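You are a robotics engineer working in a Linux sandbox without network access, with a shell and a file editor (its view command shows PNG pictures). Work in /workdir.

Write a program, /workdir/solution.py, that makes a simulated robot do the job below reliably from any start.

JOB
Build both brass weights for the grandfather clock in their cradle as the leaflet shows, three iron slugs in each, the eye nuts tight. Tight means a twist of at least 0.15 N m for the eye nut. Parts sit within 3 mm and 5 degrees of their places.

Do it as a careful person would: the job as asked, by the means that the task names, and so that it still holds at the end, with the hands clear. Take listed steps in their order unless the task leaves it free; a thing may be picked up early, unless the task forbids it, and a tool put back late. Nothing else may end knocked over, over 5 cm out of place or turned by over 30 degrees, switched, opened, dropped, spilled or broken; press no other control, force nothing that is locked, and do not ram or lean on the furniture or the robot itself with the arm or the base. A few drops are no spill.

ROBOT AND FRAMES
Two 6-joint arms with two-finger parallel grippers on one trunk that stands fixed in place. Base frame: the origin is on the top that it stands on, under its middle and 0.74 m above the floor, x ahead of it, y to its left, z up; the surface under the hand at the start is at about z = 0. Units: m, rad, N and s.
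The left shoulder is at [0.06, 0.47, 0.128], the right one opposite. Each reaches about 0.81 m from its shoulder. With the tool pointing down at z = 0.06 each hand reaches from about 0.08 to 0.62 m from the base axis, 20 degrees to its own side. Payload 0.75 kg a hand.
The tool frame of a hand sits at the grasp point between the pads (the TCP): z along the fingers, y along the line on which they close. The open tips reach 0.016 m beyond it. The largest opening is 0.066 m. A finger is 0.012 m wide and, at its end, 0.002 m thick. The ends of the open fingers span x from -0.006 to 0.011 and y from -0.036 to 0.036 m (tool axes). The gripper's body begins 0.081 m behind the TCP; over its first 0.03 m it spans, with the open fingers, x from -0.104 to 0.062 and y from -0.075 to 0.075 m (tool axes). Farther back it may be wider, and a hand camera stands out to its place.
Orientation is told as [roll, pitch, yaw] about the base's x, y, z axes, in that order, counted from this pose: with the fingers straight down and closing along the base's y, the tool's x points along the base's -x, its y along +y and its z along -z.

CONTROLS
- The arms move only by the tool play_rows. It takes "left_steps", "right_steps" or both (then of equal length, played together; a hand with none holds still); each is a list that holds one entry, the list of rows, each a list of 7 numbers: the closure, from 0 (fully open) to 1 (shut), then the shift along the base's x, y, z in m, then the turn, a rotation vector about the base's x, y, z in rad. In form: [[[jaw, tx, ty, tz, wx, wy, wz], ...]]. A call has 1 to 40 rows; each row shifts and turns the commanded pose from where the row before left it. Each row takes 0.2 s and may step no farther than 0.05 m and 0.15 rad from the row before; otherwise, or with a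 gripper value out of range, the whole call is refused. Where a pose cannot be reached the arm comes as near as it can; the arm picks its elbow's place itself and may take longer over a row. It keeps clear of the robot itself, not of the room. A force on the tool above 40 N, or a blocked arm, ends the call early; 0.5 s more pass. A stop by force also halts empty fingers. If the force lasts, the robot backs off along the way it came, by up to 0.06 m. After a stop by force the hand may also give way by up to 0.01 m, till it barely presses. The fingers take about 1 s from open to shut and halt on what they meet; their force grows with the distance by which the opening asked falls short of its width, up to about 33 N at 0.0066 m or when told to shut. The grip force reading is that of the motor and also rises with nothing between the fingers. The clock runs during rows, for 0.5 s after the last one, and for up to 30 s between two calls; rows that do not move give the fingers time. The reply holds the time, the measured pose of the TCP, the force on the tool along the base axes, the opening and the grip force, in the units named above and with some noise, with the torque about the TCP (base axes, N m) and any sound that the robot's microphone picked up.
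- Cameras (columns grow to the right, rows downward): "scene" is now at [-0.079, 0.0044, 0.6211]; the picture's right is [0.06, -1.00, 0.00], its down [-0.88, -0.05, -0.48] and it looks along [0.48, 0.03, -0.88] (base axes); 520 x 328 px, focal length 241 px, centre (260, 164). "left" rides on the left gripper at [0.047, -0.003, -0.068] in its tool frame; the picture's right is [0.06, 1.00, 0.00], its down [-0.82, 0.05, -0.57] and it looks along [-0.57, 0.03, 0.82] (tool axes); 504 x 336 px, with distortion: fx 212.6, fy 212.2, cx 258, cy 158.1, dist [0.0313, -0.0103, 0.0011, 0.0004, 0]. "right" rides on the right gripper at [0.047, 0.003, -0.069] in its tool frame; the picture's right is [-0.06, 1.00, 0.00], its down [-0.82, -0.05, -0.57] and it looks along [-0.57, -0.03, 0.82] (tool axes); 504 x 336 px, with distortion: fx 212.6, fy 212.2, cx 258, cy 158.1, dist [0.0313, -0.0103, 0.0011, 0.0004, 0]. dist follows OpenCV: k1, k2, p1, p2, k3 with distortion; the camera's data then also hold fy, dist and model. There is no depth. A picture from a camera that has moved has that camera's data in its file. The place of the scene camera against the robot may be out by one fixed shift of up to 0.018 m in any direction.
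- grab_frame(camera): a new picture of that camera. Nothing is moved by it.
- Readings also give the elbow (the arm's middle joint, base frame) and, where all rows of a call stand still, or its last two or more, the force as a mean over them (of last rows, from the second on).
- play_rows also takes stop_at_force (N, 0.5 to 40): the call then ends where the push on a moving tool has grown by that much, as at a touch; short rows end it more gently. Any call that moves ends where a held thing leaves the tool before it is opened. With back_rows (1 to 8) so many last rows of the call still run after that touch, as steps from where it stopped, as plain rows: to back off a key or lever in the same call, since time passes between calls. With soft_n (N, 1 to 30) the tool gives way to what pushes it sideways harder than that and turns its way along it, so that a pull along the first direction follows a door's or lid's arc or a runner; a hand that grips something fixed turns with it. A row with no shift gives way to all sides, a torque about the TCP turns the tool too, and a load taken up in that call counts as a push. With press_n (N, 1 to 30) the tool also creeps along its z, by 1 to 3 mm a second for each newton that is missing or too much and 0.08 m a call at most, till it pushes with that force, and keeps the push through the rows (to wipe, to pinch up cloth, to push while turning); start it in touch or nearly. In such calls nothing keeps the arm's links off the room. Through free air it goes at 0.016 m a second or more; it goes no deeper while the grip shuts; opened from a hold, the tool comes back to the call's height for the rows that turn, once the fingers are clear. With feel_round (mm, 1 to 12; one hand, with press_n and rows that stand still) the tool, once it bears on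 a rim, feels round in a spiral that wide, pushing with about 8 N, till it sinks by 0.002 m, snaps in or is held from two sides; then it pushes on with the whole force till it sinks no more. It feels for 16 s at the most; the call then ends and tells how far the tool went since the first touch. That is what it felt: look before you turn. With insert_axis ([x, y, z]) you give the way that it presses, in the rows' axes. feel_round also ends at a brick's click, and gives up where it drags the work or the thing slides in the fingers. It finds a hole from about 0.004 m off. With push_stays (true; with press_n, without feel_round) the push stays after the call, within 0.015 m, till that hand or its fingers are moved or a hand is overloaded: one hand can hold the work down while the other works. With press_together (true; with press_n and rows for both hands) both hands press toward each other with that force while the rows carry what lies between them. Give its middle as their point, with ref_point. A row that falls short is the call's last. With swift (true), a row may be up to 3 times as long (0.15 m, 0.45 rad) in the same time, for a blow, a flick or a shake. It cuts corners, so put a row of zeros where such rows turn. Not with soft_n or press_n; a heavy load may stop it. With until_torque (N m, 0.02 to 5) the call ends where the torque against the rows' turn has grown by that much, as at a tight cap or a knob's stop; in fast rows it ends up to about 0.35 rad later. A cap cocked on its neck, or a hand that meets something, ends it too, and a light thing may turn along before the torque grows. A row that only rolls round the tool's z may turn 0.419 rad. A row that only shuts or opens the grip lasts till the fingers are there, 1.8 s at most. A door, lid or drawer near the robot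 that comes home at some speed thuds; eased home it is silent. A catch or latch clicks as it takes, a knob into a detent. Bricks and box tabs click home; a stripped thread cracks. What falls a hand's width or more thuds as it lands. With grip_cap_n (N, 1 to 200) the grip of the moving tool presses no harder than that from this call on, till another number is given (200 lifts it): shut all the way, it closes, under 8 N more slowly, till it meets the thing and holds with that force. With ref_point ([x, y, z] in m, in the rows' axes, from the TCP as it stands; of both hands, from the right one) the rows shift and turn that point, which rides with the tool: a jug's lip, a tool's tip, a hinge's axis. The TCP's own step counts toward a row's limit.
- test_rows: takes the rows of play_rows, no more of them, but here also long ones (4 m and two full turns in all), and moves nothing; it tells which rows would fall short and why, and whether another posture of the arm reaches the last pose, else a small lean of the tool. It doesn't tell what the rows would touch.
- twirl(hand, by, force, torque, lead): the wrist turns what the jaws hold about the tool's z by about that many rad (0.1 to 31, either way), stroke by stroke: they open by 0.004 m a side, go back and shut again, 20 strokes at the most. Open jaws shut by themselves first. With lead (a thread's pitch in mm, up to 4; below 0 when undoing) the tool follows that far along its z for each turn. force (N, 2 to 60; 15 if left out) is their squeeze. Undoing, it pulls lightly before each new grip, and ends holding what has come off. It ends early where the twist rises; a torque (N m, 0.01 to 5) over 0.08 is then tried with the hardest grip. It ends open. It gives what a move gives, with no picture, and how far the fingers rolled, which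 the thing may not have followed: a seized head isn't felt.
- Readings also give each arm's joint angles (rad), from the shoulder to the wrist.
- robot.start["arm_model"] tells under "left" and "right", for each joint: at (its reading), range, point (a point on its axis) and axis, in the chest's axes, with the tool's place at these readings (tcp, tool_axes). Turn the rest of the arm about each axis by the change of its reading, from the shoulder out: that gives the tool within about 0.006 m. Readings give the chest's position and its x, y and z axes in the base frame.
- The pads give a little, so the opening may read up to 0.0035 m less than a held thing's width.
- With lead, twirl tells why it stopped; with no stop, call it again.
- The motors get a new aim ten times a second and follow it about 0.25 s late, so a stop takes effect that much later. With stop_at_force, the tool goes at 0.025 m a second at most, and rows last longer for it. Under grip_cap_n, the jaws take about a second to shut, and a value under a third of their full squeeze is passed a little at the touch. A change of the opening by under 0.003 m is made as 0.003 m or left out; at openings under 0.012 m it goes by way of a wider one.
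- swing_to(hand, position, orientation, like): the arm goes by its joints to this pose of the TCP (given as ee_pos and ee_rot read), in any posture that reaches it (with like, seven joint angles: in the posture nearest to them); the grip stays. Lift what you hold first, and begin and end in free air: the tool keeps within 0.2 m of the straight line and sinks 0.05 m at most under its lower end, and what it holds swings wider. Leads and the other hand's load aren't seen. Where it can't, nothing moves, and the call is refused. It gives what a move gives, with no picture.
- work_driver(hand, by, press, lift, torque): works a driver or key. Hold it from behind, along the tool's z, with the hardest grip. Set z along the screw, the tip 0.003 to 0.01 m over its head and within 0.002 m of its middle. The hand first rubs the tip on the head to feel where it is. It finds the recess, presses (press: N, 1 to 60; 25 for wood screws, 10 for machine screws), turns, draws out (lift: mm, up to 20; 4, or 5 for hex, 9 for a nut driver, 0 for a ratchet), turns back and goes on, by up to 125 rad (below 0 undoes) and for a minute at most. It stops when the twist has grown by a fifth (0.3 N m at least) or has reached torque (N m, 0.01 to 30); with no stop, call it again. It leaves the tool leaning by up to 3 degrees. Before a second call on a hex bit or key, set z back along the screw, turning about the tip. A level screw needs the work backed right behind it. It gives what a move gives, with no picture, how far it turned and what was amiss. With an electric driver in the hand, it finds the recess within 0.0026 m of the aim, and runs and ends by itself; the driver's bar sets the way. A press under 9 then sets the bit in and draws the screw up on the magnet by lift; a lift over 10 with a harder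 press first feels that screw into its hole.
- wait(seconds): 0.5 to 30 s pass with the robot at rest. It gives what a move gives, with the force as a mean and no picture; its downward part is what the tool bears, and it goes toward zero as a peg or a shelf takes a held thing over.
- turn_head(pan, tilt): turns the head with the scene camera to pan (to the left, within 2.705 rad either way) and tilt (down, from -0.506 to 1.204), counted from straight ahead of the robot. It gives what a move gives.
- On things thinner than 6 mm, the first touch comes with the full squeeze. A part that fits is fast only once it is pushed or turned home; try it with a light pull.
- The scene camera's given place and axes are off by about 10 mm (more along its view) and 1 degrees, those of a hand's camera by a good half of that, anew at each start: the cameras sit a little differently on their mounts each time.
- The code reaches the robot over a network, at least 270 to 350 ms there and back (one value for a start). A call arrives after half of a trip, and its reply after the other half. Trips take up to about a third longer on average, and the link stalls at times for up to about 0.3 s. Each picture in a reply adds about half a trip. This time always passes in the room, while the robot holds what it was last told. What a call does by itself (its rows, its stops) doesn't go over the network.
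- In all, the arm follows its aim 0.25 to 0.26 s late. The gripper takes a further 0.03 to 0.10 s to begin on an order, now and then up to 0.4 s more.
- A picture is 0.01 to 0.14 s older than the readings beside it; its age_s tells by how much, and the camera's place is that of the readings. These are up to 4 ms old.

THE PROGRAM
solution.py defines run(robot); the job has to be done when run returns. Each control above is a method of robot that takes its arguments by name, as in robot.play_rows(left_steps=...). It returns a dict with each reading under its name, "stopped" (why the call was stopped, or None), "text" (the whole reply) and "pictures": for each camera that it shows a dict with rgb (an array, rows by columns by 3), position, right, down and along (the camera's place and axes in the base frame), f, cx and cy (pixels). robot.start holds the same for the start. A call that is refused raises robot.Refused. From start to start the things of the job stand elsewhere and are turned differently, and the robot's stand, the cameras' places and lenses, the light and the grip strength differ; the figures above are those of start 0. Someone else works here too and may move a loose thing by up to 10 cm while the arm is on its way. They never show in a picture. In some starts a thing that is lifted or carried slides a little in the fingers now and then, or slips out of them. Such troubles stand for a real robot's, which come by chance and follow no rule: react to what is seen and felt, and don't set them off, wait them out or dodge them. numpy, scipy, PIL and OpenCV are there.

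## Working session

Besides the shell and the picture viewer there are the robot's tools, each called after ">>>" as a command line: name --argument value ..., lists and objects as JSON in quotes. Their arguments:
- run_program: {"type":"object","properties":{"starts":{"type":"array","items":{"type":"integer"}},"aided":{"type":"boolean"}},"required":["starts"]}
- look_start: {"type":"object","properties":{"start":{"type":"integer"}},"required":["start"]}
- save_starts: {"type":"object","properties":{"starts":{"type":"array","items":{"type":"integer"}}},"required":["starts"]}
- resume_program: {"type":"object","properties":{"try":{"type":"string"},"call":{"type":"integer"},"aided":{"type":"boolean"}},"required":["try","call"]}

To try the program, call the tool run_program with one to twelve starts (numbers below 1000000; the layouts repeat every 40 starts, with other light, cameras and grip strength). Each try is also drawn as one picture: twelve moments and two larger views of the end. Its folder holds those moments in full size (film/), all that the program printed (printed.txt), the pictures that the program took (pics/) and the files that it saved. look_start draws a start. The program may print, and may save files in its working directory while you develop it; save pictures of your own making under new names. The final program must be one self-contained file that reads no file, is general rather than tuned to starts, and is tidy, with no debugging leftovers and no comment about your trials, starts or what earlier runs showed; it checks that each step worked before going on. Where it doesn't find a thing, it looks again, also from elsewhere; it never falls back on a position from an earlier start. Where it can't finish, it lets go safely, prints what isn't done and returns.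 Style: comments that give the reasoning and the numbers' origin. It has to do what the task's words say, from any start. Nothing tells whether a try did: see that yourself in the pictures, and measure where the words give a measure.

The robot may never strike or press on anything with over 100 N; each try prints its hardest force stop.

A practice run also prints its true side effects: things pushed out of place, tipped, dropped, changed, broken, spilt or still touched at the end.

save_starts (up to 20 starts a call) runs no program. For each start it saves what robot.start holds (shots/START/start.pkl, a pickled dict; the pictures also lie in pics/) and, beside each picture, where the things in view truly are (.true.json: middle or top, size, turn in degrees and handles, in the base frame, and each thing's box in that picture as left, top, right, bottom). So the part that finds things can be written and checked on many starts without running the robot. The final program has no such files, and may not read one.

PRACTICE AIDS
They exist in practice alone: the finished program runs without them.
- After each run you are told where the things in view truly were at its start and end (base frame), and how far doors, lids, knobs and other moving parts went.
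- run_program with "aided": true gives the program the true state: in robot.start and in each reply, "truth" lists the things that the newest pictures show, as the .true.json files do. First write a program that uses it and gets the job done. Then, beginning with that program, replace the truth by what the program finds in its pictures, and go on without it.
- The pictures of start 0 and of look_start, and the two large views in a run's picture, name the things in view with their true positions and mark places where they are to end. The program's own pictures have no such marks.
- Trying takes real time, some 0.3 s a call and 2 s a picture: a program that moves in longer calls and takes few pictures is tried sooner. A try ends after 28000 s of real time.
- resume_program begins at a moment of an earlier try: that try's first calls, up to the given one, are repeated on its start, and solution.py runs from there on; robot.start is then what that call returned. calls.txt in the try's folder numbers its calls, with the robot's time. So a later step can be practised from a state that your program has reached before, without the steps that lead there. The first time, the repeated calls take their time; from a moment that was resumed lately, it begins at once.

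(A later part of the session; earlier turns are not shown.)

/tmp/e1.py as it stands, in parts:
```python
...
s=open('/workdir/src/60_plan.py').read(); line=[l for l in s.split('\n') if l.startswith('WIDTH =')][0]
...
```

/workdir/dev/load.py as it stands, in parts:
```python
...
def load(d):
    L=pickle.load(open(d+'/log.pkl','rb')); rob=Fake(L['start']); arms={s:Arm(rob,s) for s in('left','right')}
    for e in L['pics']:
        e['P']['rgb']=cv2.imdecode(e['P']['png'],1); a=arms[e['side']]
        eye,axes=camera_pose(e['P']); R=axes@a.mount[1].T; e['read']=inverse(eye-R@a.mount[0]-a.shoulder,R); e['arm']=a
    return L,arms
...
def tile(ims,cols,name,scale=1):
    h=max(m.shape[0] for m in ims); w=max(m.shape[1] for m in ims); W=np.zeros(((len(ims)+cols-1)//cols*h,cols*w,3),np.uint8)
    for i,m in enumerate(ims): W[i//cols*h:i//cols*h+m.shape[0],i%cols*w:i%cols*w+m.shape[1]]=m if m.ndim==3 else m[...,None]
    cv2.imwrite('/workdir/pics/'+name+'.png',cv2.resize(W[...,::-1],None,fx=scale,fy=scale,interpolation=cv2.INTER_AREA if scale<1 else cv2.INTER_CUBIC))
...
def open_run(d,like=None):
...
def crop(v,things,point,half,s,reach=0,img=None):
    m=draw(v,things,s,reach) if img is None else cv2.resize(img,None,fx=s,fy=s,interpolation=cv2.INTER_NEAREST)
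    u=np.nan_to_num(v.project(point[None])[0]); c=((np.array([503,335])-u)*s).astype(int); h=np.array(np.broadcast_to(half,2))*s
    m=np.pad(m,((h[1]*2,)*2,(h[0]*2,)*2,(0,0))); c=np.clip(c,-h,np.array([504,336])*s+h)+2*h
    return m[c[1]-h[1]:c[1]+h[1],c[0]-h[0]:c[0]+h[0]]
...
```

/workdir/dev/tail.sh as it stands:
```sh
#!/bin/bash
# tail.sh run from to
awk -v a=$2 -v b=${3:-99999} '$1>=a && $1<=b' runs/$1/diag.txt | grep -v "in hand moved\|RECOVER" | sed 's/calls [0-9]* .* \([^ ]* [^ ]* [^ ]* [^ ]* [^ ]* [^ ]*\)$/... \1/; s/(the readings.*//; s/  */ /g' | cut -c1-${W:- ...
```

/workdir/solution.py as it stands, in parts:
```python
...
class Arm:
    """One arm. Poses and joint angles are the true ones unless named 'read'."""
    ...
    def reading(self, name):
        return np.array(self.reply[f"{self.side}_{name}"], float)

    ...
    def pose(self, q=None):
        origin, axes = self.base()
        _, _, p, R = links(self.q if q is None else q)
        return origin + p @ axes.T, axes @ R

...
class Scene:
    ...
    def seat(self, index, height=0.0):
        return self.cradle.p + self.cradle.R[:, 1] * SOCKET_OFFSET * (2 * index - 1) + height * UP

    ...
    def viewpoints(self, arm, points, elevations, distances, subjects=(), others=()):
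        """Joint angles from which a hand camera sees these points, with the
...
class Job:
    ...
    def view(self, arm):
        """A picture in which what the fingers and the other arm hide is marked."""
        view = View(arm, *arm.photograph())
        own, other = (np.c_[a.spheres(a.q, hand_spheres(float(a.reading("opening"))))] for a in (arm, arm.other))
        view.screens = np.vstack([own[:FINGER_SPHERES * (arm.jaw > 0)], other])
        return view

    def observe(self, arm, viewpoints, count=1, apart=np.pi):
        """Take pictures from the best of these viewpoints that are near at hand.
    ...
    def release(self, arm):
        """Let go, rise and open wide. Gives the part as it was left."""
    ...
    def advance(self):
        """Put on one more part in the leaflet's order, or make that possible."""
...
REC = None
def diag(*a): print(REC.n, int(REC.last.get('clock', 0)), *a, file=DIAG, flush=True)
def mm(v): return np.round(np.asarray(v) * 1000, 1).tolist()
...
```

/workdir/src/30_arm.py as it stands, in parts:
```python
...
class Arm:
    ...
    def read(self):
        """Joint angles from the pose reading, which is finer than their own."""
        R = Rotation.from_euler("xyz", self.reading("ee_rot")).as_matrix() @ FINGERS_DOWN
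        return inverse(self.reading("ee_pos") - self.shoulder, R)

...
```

```bash
cd /workdir && cat dev/load.py; cat dev/exp_step.py; cat dev/full.py; cat /tmp/e.py; ls runs | tail -8; df -h /workdir | tail -1
```

```text
import sys,glob,pickle,time
for f in sorted(glob.glob('/workdir/src/*.py')): exec(compile(open(f).read(),f,'exec'))
np.set_printoptions(precision=4,suppress=True,linewidth=220)
class Fake:
    def __init__(s,start): s.start=start
    def swing_to(s,**kw): return s.start
def load(d):
    L=pickle.load(open(d+'/log.pkl','rb')); rob=Fake(L['start']); arms={s:Arm(rob,s) for s in('left','right')}
    for e in L['pics']:
        e['P']['rgb']=cv2.imdecode(e['P']['png'],1); a=arms[e['side']]
        eye,axes=camera_pose(e['P']); R=axes@a.mount[1].T; e['read']=inverse(eye-R@a.mount[0]-a.shoulder,R); e['arm']=a
    return L,arms
def truths(pics):
    T=[]
    for e in pics:
        for t in e['truth'] or []:
            if not any(o['name']==t['name'] and norm(np.array(o['centre'])-t['centre'])<0.005 for o in T): T.append(t)
    return T
KIND={'weight spindle':'spindle','iron slug':'slug','brass shell':'shell','brass top':'top','eye nut':'nut'}
def tile(ims,cols,name,scale=1):
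    h=max(m.shape[0] for m in ims); w=max(m.shape[1] for m in ims); W=np.zeros(((len(ims)+cols-1)//cols*h,cols*w,3),np.uint8)
    for i,m in enumerate(ims): W[i//cols*h:i//cols*h+m.shape[0],i%cols*w:i%cols*w+m.shape[1]]=m if m.ndim==3 else m[...,None]
    cv2.imwrite('/workdir/pics/'+name+'.png',cv2.resize(W[...,::-1],None,fx=scale,fy=scale,interpolation=cv2.INTER_AREA if scale<1 else cv2.INTER_CUBIC))
def views_of(L,arms,n=24):
    for s,a in arms.items(): a.lens=Lens([e['P'] for e in L['pics'][:n] if e['side']==s])
    return [View(e['arm'],e['P'],e['read']) for e in L['pics'][:n]]
def true_thing(t):
    k=KIND.get(t['name']) or {'parts board':'board','leaflet':'leaflet'}[t['name']]; c=np.array(t['centre']); y=rad(t['yaw'])
    if k in('board','leaflet'): return Thing(k,c*[1,1,0],turn(2,y+np.pi/2))
    R=turn(2,y)@turn(0,rad(t['tilt']))
    if k=='nut': R=R@turn(2,np.pi/2)
    th=Thing(k,c,R); th.p=c-R[:,2]*th.height/2
    if t['tilt']==0 and abs(th.p[2])<0.002: th.p[2]=0
    return th
def draw(v,things,s=1,reach=0):
    m=cv2.resize(v.rgb,None,fx=s,fy=s,interpolation=cv2.INTER_CUBIC)
    for t in things:
        for mat,X,n in v.outline(t):
            uv=v.project(X)
            if reach: d,w=v.edges(mat,X,n,reach)
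            for i,u in enumerate(uv):
                cv2.circle(m,tuple(np.int32(((u+.5)*s-.5)*16)),8,(255,0,255),-1,cv2.LINE_AA,4)
                if reach and w[i]>0.3: cv2.circle(m,tuple(np.int32(((u+n[i]*d[i]+.5)*s-.5)*16)),8,(0,255,255),-1,cv2.LINE_AA,4)
    return m[::-1,::-1].copy()
def classes(v):
    M=v.maps; m=np.zeros(v.rgb.shape)
    for k,c in (('table',(0,.45,0)),('brass',(1,1,0)),('wood',(.8,.2,0)),('iron',(.3,.4,1))): m+=M[k][...,None]*np.array(c)
    m[M['free']==0]=70
    return np.clip(m,0,255).astype(np.uint8)[::-1,::-1].copy()
def true_calibration(L,arms,V,rough=True):
    if rough: align_landmarks(V,list(arms.values()))
    T=[true_thing(t) for t in truths(L['pics'][:len(V)])]; T=[t for t in T if t.kind in('slug','shell','top') or t.kind=='spindle' and t.upright]
    P=[t.p.copy() for t in T]
    fit(V,T,(9,7,5,4),spread=np.array([.01,.01,0,0,0,0]),calibrate=True)
    for r in ((6,4),(3,),(2,2)):
        for t,p in zip(T,P): t.p=p.copy()
        fit(V,T,r,spread=np.array([.0002,.0002,0,0,0,0]),calibrate=True)
    return T
def unpack(x):
    if not x: return None
    t=Thing(*x[:3]); t.yaw_known=x[3]; return t
def open_run(d,like=None):
    d=d if d.startswith('runs') else 'runs/'+d
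    L=pickle.load(open(d+'/log.pkl','rb')); C=L['checks'][min(L['checks'])]; arms={}
    for side,c in zip(('left','right'),C['arms']):
        a=Arm.__new__(Arm); a.side=side; a.shoulder=np.array([.06,.47 if side=='left' else -.47,.128]); a.errors=c['errors']; a.mount=c['mount']; a.reply=c['reply']; a.held=None; a.jaw=0
        a.lens=Lens.__new__(Lens); a.lens.table=c['table']; a.lens.free=np.unpackbits(c['free'])[:336*504].reshape(336,504)>0; arms[side]=a
    arms['left'].other,arms['right'].other=arms['right'],arms['left']
    def view(n,screens=None):
        e=L['pics'][n]; P=dict(e['P']); P['rgb']=cv2.imdecode(P['png'],1); a=arms[e['side']]
        eye,axes=camera_pose(P); R=axes@a.mount[1].T; v=View(a,P,inverse(eye-R@a.mount[0]-a.shoulder,R)); v.number=n; v.truth=e['truth']
        if screens is not None: v.screens=screens
        return v
    L['view']=view; L['views']=lambda pv:[view(*x) for x in pv]; L['arms']=arms
    return L
def true_of(views,t):
    c=[x for v in views for x in v.truth or [] if KIND.get(x['name'])==t.kind]
    return min(c[::-1],key=lambda x:norm(np.array(x['centre'])-t.middle)) if c else None
def crop(v,things,point,half,s,reach=0,img=None):
    m=draw(v,things,s,reach) if img is None else cv2.resize(img,None,fx=s,fy=s,interpolation=cv2.INTER_NEAREST)
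    u=np.nan_to_num(v.project(point[None])[0]); c=((np.array([503,335])-u)*s).astype(int); h=np.array(np.broadcast_to(half,2))*s
    m=np.pad(m,((h[1]*2,)*2,(h[0]*2,)*2,(0,0))); c=np.clip(c,-h,np.array([504,336])*s+h)+2*h
    return m[c[1]-h[1]:c[1]+h[1],c[0]-h[0]:c[0]+h[0]]
def job_at(d,call):
    src=open('/workdir/dev/hooks.py').read(); exec(src[src.index('def restore'):src.index("@hook(Job, 'survey')")],globals())
    L=pickle.load(open('/workdir/runs/'+d+'/log.pkl','rb')); return restore(None,L['checks'][call])
def room_report(job,arm,q):
    c,r=arm.spheres(q,arm.in_tool()); s=job.scene
    for name,sol in [(t.kind,t.solids()) for t in s.things()]+[('mast',MAST),('bases',ARM_BASES),('table',[TABLE])]:
        g=gaps(c,r,sol)
        if g.min()<0.03: print('   ',name,round(g.min(),4),'sphere',g.argmin())
    print('    other',arm_gap(c,r,arm.other,arm.other.q).min().round(3),'own',own_gap(c,r).round(3),'range',range_left(q).round(2),q.round(2))
RESUME=('027_start81', 217)
def _build(job):
    a=job.arms[0]; a.glide(a.pose()[0]+0.05*UP); out=[]
    def step(dq,tag,nrows=1):
        c=a.command+dq; _,_,p,R=links(np.array([a.command,c])); a.command=c
        a.play([np.r_[p[1]-p[0],to_rotvec(R[1]@R[0].T)]/nrows]*nrows+[np.zeros(6)])
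        out.append((tag,a.command.copy(),a.read,a.reading('joint angles'),a.reading('ft_force')))
    for i in range(6): step(np.zeros(6),'still')
    for j in (1,2,3,4,0):
        for s,n in ((1,12),(-1,20),(1,8)):
            for i in range(n): step(s*0.006*np.eye(6)[j],j)
    for j in (1,2):
        for s,n in ((-1,4),(1,4),(-1,4),(1,4)):
            for i in range(n): step(s*0.03*np.eye(6)[j],10+j,3)
    REC.extra['exp']=out
Job.build=_build
Job.finish=lambda j:None
exec(open('dev/load.py').read())
L=open_run(sys.argv[1]); ims=[]
for n in map(int,sys.argv[2:]):
    for e in L['events']:
        if e[0] in('locate','measure','in_place','inspect') and n in [x[0] for x in e[1]]:
            v=[v for v in L['views'](e[1]) if v.number==n][0]; ims.append(draw(v,[unpack(e[2])],1,2)); break
    else: ims.append(draw(L['view'](n),[]))
tile(ims,3,'dbg')
import re
def sub(f,a,b):
    s=open('/workdir/src/'+f).read(); assert s.count(a)==1,(f,a,s.count(a)); open('/workdir/src/'+f,'w').write(s.replace(a,b))
def between(f,a,b,new):
    s=open('/workdir/src/'+f).read(); i=s.index(a); j=s.index(b,i) if b else len(s); open('/workdir/src/'+f,'w').write(s[:i]+new+s[j:])
027_start83
027_start87
027_start90
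028_start81
029_start81
029_start83
029_start87
029_start90
/dev/vda        252G  2.7G   79G   4% /
```

```bash
cd /workdir && cat mk.sh && cat > dev/exp_top.py <<'EOF'
RESUME=('029_start81', 519)
_lower = Arm.lower
class Done(Exception): pass
def lower2(arm, p, R, tight=()):
    left = _lower(arm, p, R, tight)
    job = JOB; s = job.scene
    pt = s.seat(0, 0.168)[None]
    vp = s.viewpoints(arm.other, pt, (0, 5, 10), (0.11, 0.13, 0.16, 0.2), s.stacks[0] + [s.cradle])
    vs = job.observe(arm.other, vp, 3, np.pi) + [job.view(arm)]
    diag('PICS', [v.number for v in vs], [x for x in REC.pics[-2]['truth'] if x['name'] in ('brass top', 'brass shell', 'weight spindle')])
    diag('hand', mm(arm.pose()[0]), arm.pose()[1][:, 2], arm.pose()[1][:, 1], mm(arm.held.p), arm.reading('opening'))
    job.release(arm)
    vs = [job.view(arm.other), job.view(arm)]
    diag('PICS', [v.number for v in vs], [x for x in REC.pics[-2]['truth'] if x['name'] in ('brass top', 'brass shell', 'weight spindle')])
    raise Done
Arm.lower = lower2
def _build(job):
    global JOB
    JOB = job
    try: job.advance()
    except Done: pass
Job.build = _build
Job.finish = lambda j: None
EOF
./mk.sh dev "$(cat dev/exp_top.py)" && tail -3 solution.py
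```

```text
#!/bin/bash
# mk.sh [dev] [extra python]
cd /workdir; cat src/*.py > solution.py
if [ "$1" = dev ]; then cat dev/hooks.py >> solution.py; echo "$2" >> solution.py; fi
python -m py_compile solution.py && wc -l solution.py
2013 solution.py
    except Done: pass
Job.build = _build
Job.finish = lambda j: None
```

>>> resume_program --try "029_start81" --call 519 --aided true

```text
start 81: the program ran to its end; ended at 1041 s after 36 calls; force stops 0; side effects: none; picture: runs/030_start81/film.png
truly, at the start (base frame, m): weight spindle middle [0.113, 0.282, 0.087], turned -173.0 degrees; iron slug middle [0.26, 0.359, 0.021], turned 173.0 degrees; iron slug middle [0.548, 0.296, 0.021], turned 95.0 degrees; iron slug middle [0.293, 0.22, 0.021], turned 61.0 degrees; brass shell middle [0.131, -0.276, 0.069], turned 102.0 degrees; brass top middle [0.217, -0.16, 0.008], turned 166.0 degrees; weight spindle middle [0.451, -0.149, 0.087], turned -50.0 degrees; iron slug middle [0.249, 0.068, 0.021], turned 176.0 degrees; iron slug middle [0.196, 0.169, 0.021], turned 31.0 degrees; iron slug middle [0.439, 0.031, 0.021], turned 26.0 degrees; brass shell middle [0.528, -0.335, 0.069], turned 134.0 degrees; brass top middle [0.237, -0.377, 0.008], turned 104.0 degrees; eye nut middle [0.364, -0.284, 0.006], turned 112.0 degrees; eye nut middle [0.129, -0.177, 0.006], turned 19.0 degrees; parts board middle [0.44, 0.21, 0.009], turned -90.0 degrees; leaflet middle [0.619, -0.057, 0.133], turned -90.0 degrees
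truly, at the end (base frame, m): weight spindle middle [0.33, -0.01, 0.097], turned 0.0 degrees; iron slug middle [0.331, -0.01, 0.138], turned 21.0 degrees; brass shell middle [0.331, -0.01, 0.098], turned -65.0 degrees; brass top middle [0.33, -0.13, 0.169], turned 160.0 degrees; weight spindle middle [0.33, -0.13, 0.097], turned 0.0 degrees; brass shell middle [0.33, -0.13, 0.098], turned 165.0 degrees; brass top middle [0.237, -0.377, 0.008], turned 104.0 degrees; eye nut middle [0.364, -0.284, 0.006], turned 112.0 degrees; eye nut middle [0.129, -0.177, 0.006], turned 19.0 degrees; leaflet middle [0.619, -0.057, 0.133], turned -90.0 degrees; parts board middle [0.44, 0.21, 0.009], turned -90.0 degrees
Weight 1: not done: top, nut.
Weight 2: not done: top, nut.
clock 1039.4 calls 36 cpu 3
```

```bash
cd /workdir && cut -c1-900 runs/030_start81/diag.txt; python - <<'EOF'
exec(open('dev/load.py').read())
L=open_run('030_start81'); n=len(L['pics']); ims=[]
for i in range(n-6,n):
    v=L['view'](i); ims.append(crop(v,[],np.array([.33,-.13,.168]),(70,48),3))
tile(ims,3,'dbg')
EOF
```

```text
0 987 CHECKPOINT [5, 5]
0 987 PUT_ON right 0
5 999    in hand moved [-0.1, 0.0, 0.2] [ 0.1  0.1 -0. ] refs [[-0.1, -0.2, 0.3], [0.4, 0.3, 0.5]]
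25 1026    lower right left 4.5 err [-0.1, 0.1, 4.9] calls 15 32.8:0.3,1.3/4 28.1:0.6,1.4/3 23.6:-0.3,0.6/1 20.6:-0.1,0.6/0 14.2:-0.2,-0.1/-4 6.3:-0.2,0.2/-2 5.0:-0.3,-0.4/-1 4.9:-0.3,-0.3/1 4.9:-0.3,-0.4/4 4.8:-0.3,-0.4/6 4.7:0.0,-0.1/9 4.7:0.3,0.5/11 4.6:0.1,0.3/14 4.5:-0.1,0.1/16
32 1035 PICS [2, 3, 4, 5] [{'name': 'weight spindle', 'centre': [0.33, -0.01, 0.097], 'size': [0.057, 0.057, 0.175], 'yaw': 0.0, 'tilt': 0, 'foot_top_z': [0.01, 0.185]}, {'name': 'brass shell', 'centre': [0.331, -0.01, 0.098], 'size': [0.056, 0.056, 0.138], 'yaw': -65.0, 'tilt': 0, 'foot_top_z': [0.029, 0.167]}, {'name': 'brass top', 'centre': [0.331, -0.129, 0.172], 'size': [0.057, 0.057, 0.015], 'yaw': 160.0, 'tilt': 2, 'foot_top_z': [0.163, 0.181]}, {'name': 'weight spindle', 'centre': [0.331, -0.13, 0.097], 'size': [0.057, 0.057, 0.175], 'yaw': 0.0, 'tilt': 0, 'foot_top_z': [0.01, 0.185]}, {'name': 'brass shell', 'centre': [0.331, -0.13, 0.098], 'size': [0.056, 0.056, 0.138], 'yaw': 165.0, 'tilt': 0, 'foot_top_z': [0.029, 0.167]}, {'name': 'brass top', 'centre': [0.237, -0.377, 0.008], 'size': [0.057, 0.057, 0.015], 'yaw': 104.0, 'tilt': 0, 'foot_top_z': [0.0, 0.015]}]
32 1035 hand [329.0, -129.9, 184.5] [-0.0271 -0.0272 -0.9993] [-0.8625  0.506   0.0096] [-0.1, -0.2, 18.5] 0.0551
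32 1035    release top finger tilt 1 open 0.0551 q [ 0.9   0.28  1.35  0.01  1.55 -0.15]
36 1039 PICS [6, 7] [{'name': 'weight spindle', 'centre': [0.33, -0.01, 0.097], 'size': [0.057, 0.057, 0.175], 'yaw': 0.0, 'tilt': 0, 'foot_top_z': [0.01, 0.185]}, {'name': 'brass shell', 'centre': [0.331, -0.01, 0.098], 'size': [0.056, 0.056, 0.138], 'yaw': -65.0, 'tilt': 0, 'foot_top_z': [0.029, 0.167]}, {'name': 'brass top', 'centre': [0.33, -0.13, 0.169], 'size': [0.057, 0.057, 0.015], 'yaw': 160.0, 'tilt': 0, 'foot_top_z': [0.161, 0.176]}, {'name': 'weight spindle', 'centre': [0.33, -0.13, 0.097], 'size': [0.057, 0.057, 0.175], 'yaw': 0.0, 'tilt': 0, 'foot_top_z': [0.01, 0.185]}, {'name': 'brass shell', 'centre': [0.33, -0.13, 0.098], 'size': [0.056, 0.056, 0.138], 'yaw': 165.0, 'tilt': 0, 'foot_top_z': [0.029, 0.167]}, {'name': 'brass top', 'centre': [0.237, -0.377, 0.008], 'size': [0.057, 0.057, 0.015], 'yaw': 104.0, 'tilt': 0, 'foot_top_z': [0.0, 0.015]}]
```

View /workdir/pics/dbg.png

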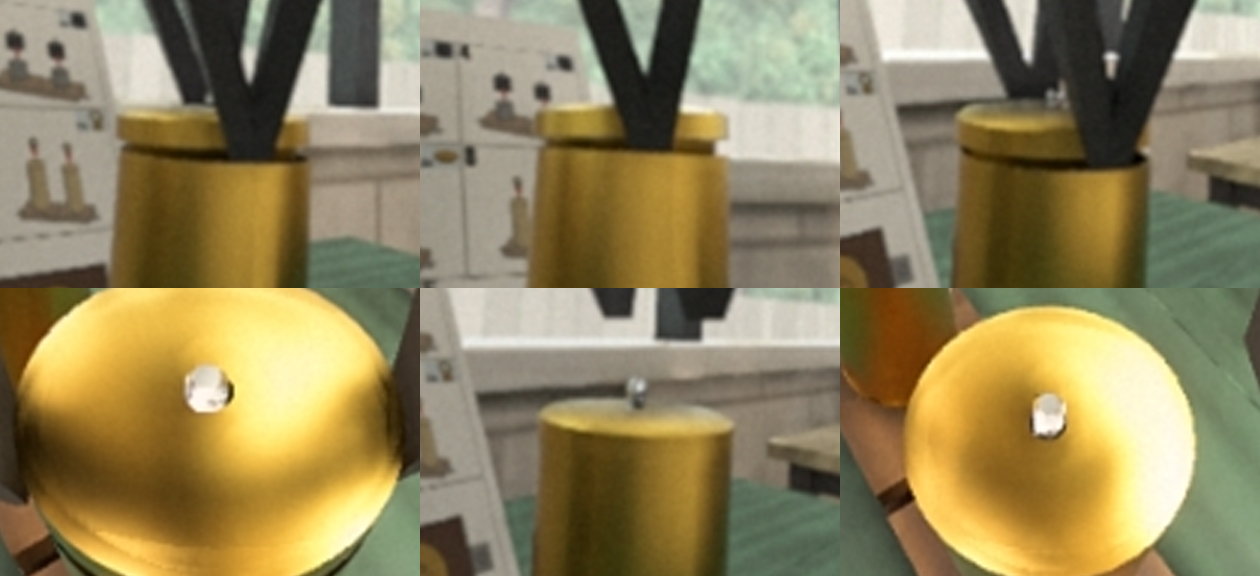

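```bash
cd /workdir && W=260 dev/tail.sh 029_start87 600 665; W=260 dev/tail.sh 029_start87 781 830; cat dev/ev_moves.py; python dev/ev_moves.py 029_start87 608 616 | cut -c1-220
```

```text
600 1104 in_place top [381.0, -62.7, 162.1] sup 87 0.86 pics [108, 109] err [1.2, -3.5, 0.6] tilt 2.0/0 yaw 59.6/145.0
600 1104 CHECKPOINT [6, 6]
600 1104 PICK right nut[312.3, -410.4, 11.3] 
603 1116 locate nut [313.2, -411.2, 11.3] sup 28 0.85 pics [110] err [-3.2, -3.6, 0.6] tilt 103.0/103 yaw 71.7/-14.0
614 1138 STOP stopped in row 2 (right hand): the force on the tool passed its limit at 40 N 
615 1139 TROUBLE the right arm was stopped: stopped in row 2 (right hand): the force on the tool passed its limit at 40 N 
616 1141 CHECKPOINT [6, 6]
616 1141 PICK right nut[313.2, -411.2, 11.3] 
618 1144 locate nut [312.9, -409.9, 11.3] sup 36 0.88 pics [112] err [-2.4, -2.6, 0.6] tilt 103.0/103 yaw 74.8/-14.0
629 1159 STOP stopped in row 2 (right hand): the force on the tool passed its limit at 43 N 
630 1160 TROUBLE the right arm was stopped: stopped in row 2 (right hand): the force on the tool passed its limit at 43 N 
631 1162 CHECKPOINT [6, 6]
631 1162 PICK right nut[312.9, -409.9, 11.3] 
633 1166 locate nut [314.5, -407.0, 11.3] sup 18 0.46 pics [114] err [-3.3, 1.2, 0.6] tilt 103.0/103 yaw 67.4/-14.0
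633 1166 TROUBLE a nut is not where it was
634 1168 SEARCH
640 1184 CHECKPOINT [6, 6]
640 1184 PICK right nut[313.4, -410.1, 11.3] 
642 1188 locate nut [313.5, -410.7, 11.3] sup 30 0.85 pics [118] err [-2.8, -3.1, 0.6] tilt 103.0/103 yaw 72.0/-14.0
644 1196 locate nut [312.3, -409.3, 11.3] sup 44 0.89 pics [119] err [-2.2, -2.2, 0.6] tilt 103.0/103 yaw 77.3/-14.0
653 1209 lower right left 1.3 err [0.2, -0.1, 1.3] calls 7 14.8:2.1,-1.3/1 4.3:0.4,-0.5/1 1.5:-0.3,0.1/0 1.4:-0.1,0.1/2 1.3:0.2,-0.0/4 1.3:0.2,-0.1/6
655 1211 PUT_ON right 0
781 1439 CHECKPOINT [7, 6]
781 1439 RELAY nut[75.3, -315.0, 11.3]
781 1439 DRAG nut[75.3, -315.0, 11.3]
783 1447 locate nut [75.4, -315.8, 11.3] sup 36 0.88 pics [125] err [-1.5, -1.1, 0.6] tilt 103.0/103 yaw 116.3/30.0
791 1463 STOP stopped in row 2 (right hand): the force on the tool passed its limit at 45 N 
792 1464 TROUBLE the right arm was stopped: stopped in row 2 (right hand): the force on the tool passed its limit at 45 N 
792 1464 TROUBLE the right arm was stopped: stopped in row 2 (right hand): the force on the tool passed its limit at 45 N 
793 1466 CHECKPOINT [7, 6]
793 1466 RELAY nut[75.4, -315.8, 11.3]
793 1466 DRAG nut[75.4, -315.8, 11.3]
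795 1474 locate nut [72.3, -315.6, 11.3] sup 28 0.84 pics [126] err [-0.3, -1.1, 0.6] tilt 103.0/103 yaw 120.8/29.0
803 1491 STOP stopped in row 2 (right hand): the force on the tool passed its limit at 46 N 
804 1493 TROUBLE the right arm was stopped: stopped in row 2 (right hand): the force on the tool passed its limit at 46 N 
804 1493 TROUBLE the right arm was stopped: stopped in row 2 (right hand): the force on the tool passed its limit at 46 N 
805 1494 CHECKPOINT [7, 6]
805 1494 RELAY nut[72.3, -315.6, 11.3]
805 1494 DRAG nut[72.3, -315.6, 11.3]
807 1502 locate nut [71.1, -313.9, 11.3] sup 36 0.88 pics [127] err [-2.2, -0.4, 0.6] tilt 103.0/103 yaw 115.2/29.0
815 1519 STOP stopped in row 2 (right hand): the force on the tool passed its limit at 45 N 
816 1520 TROUBLE the right arm was stopped: stopped in row 2 (right hand): the force on the tool passed its limit at 45 N 
816 1520 TROUBLE the right arm was stopped: stopped in row 2 (right hand): the force on the tool passed its limit at 45 N 
817 1522 CHECKPOINT [7, 6]
817 1522 RELAY nut[71.1, -313.9, 11.3]
817 1522 DRAG nut[71.1, -313.9, 11.3]
819 1528 locate nut [69.8, -313.8, 11.3] sup 33 0.87 pics [128] err [-1.1, -0.0, 0.6] tilt 103.0/103 yaw 116.3/28.0
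827 1545 STOP stopped in row 2 (right hand): the force on the tool passed its limit at 45 N 
828 1546 TROUBLE the right arm was stopped: stopped in row 2 (right hand): the force on the tool passed its limit at 45 N 
828 1546 TROUBLE the right arm was stopped: stopped in row 2 (right hand): the force on the tool passed its limit at 45 N 
829 1548 CHECKPOINT [7, 6]
829 1548 RELAY nut[69.8, -313.8, 11.3]
829 1548 DRAG nut[69.8, -313.8, 11.3]
exec(open('dev/load.py').read())
L=open_run(sys.argv[1]); lo,hi=int(sys.argv[2]),int(sys.argv[3]); prev={}
for n,side,cmd,goal,q,held,jaw,op,ft in L['moves']:
    a=L['arms'][side]; read=q-a.errors[:6]
    if lo<=n<=hi:
        print(n,side[0],held,'p',(a.pose(q)[0]*1000).round(1),'dq',((q-prev.get(side,q))*1000).round(1),'cmd-read',((cmd-read)*1000).round(1),'F',ft[:3].round(1))
    prev[side]=q
608 r None p [ 308.9 -424.3   52.7] dq [ -4.1  15.3   6.1  18.4  -9.9 -26.9] cmd-read [-9.5  2.2 -1.7  1.6  3.  -7.1] F [1.1 0.3 3.6]
609 r None p [ 308.1 -424.6   33.9] dq [ -2.7  71.9  17.2  46.  -45.1 -88.9] cmd-read [-6.4  5.4 -1.6  3.  -3.6 -7.9] F [1.4 0.  2.7]
610 r None p [ 308.  -426.2   20.3] dq [ -0.4  48.9   8.5  28.9 -39.2 -50. ] cmd-read [ -2.9   1.9  -3.    4.8   4.5 -10.5] F [ 1.5 -0.6  2.8]
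611 r None p [ 308.9 -426.3   19.8] dq [ -2.9   5.6   0.9  11.8  -0.4 -18.6] cmd-read [  3.3   8.7  -3.2   4.2   0.  -10.2] F [-1.8 -4.5  9.5]
612 r None p [ 309.2 -426.5   19.6] dq [ -6.    5.4   1.    9.1   4.6 -13.8] cmd-read [ 14.9  13.8  -3.8   0.3 -10.   -5.2] F [-7.7 -9.  21.5]
613 r None p [ 309.2 -426.5   19.5] dq [ 0.   0.4  0.1  0.3 -0.2 -0.5] cmd-read [ 24.7  21.   -4.3   0.  -18.1  -5.6] F [-10.7 -13.3  27.5]
615 r None p [ 309.2 -426.7   19.7] dq [-1.   1.1 -2.5 -3.7  3.1  6.2] cmd-read [ 0.4 -0.5  0.1 -0.   0.   0.6] F [0.6 0.  4.7]
616 r None p [ 306.  -425.8   55.5] dq [  -1.2 -144.9  -22.9 -103.5   95.6  175.8] cmd-read [ -0.3 -12.7 -17.6   4.6   5.4   3.8] F [-0.2  0.  -4.3]
```

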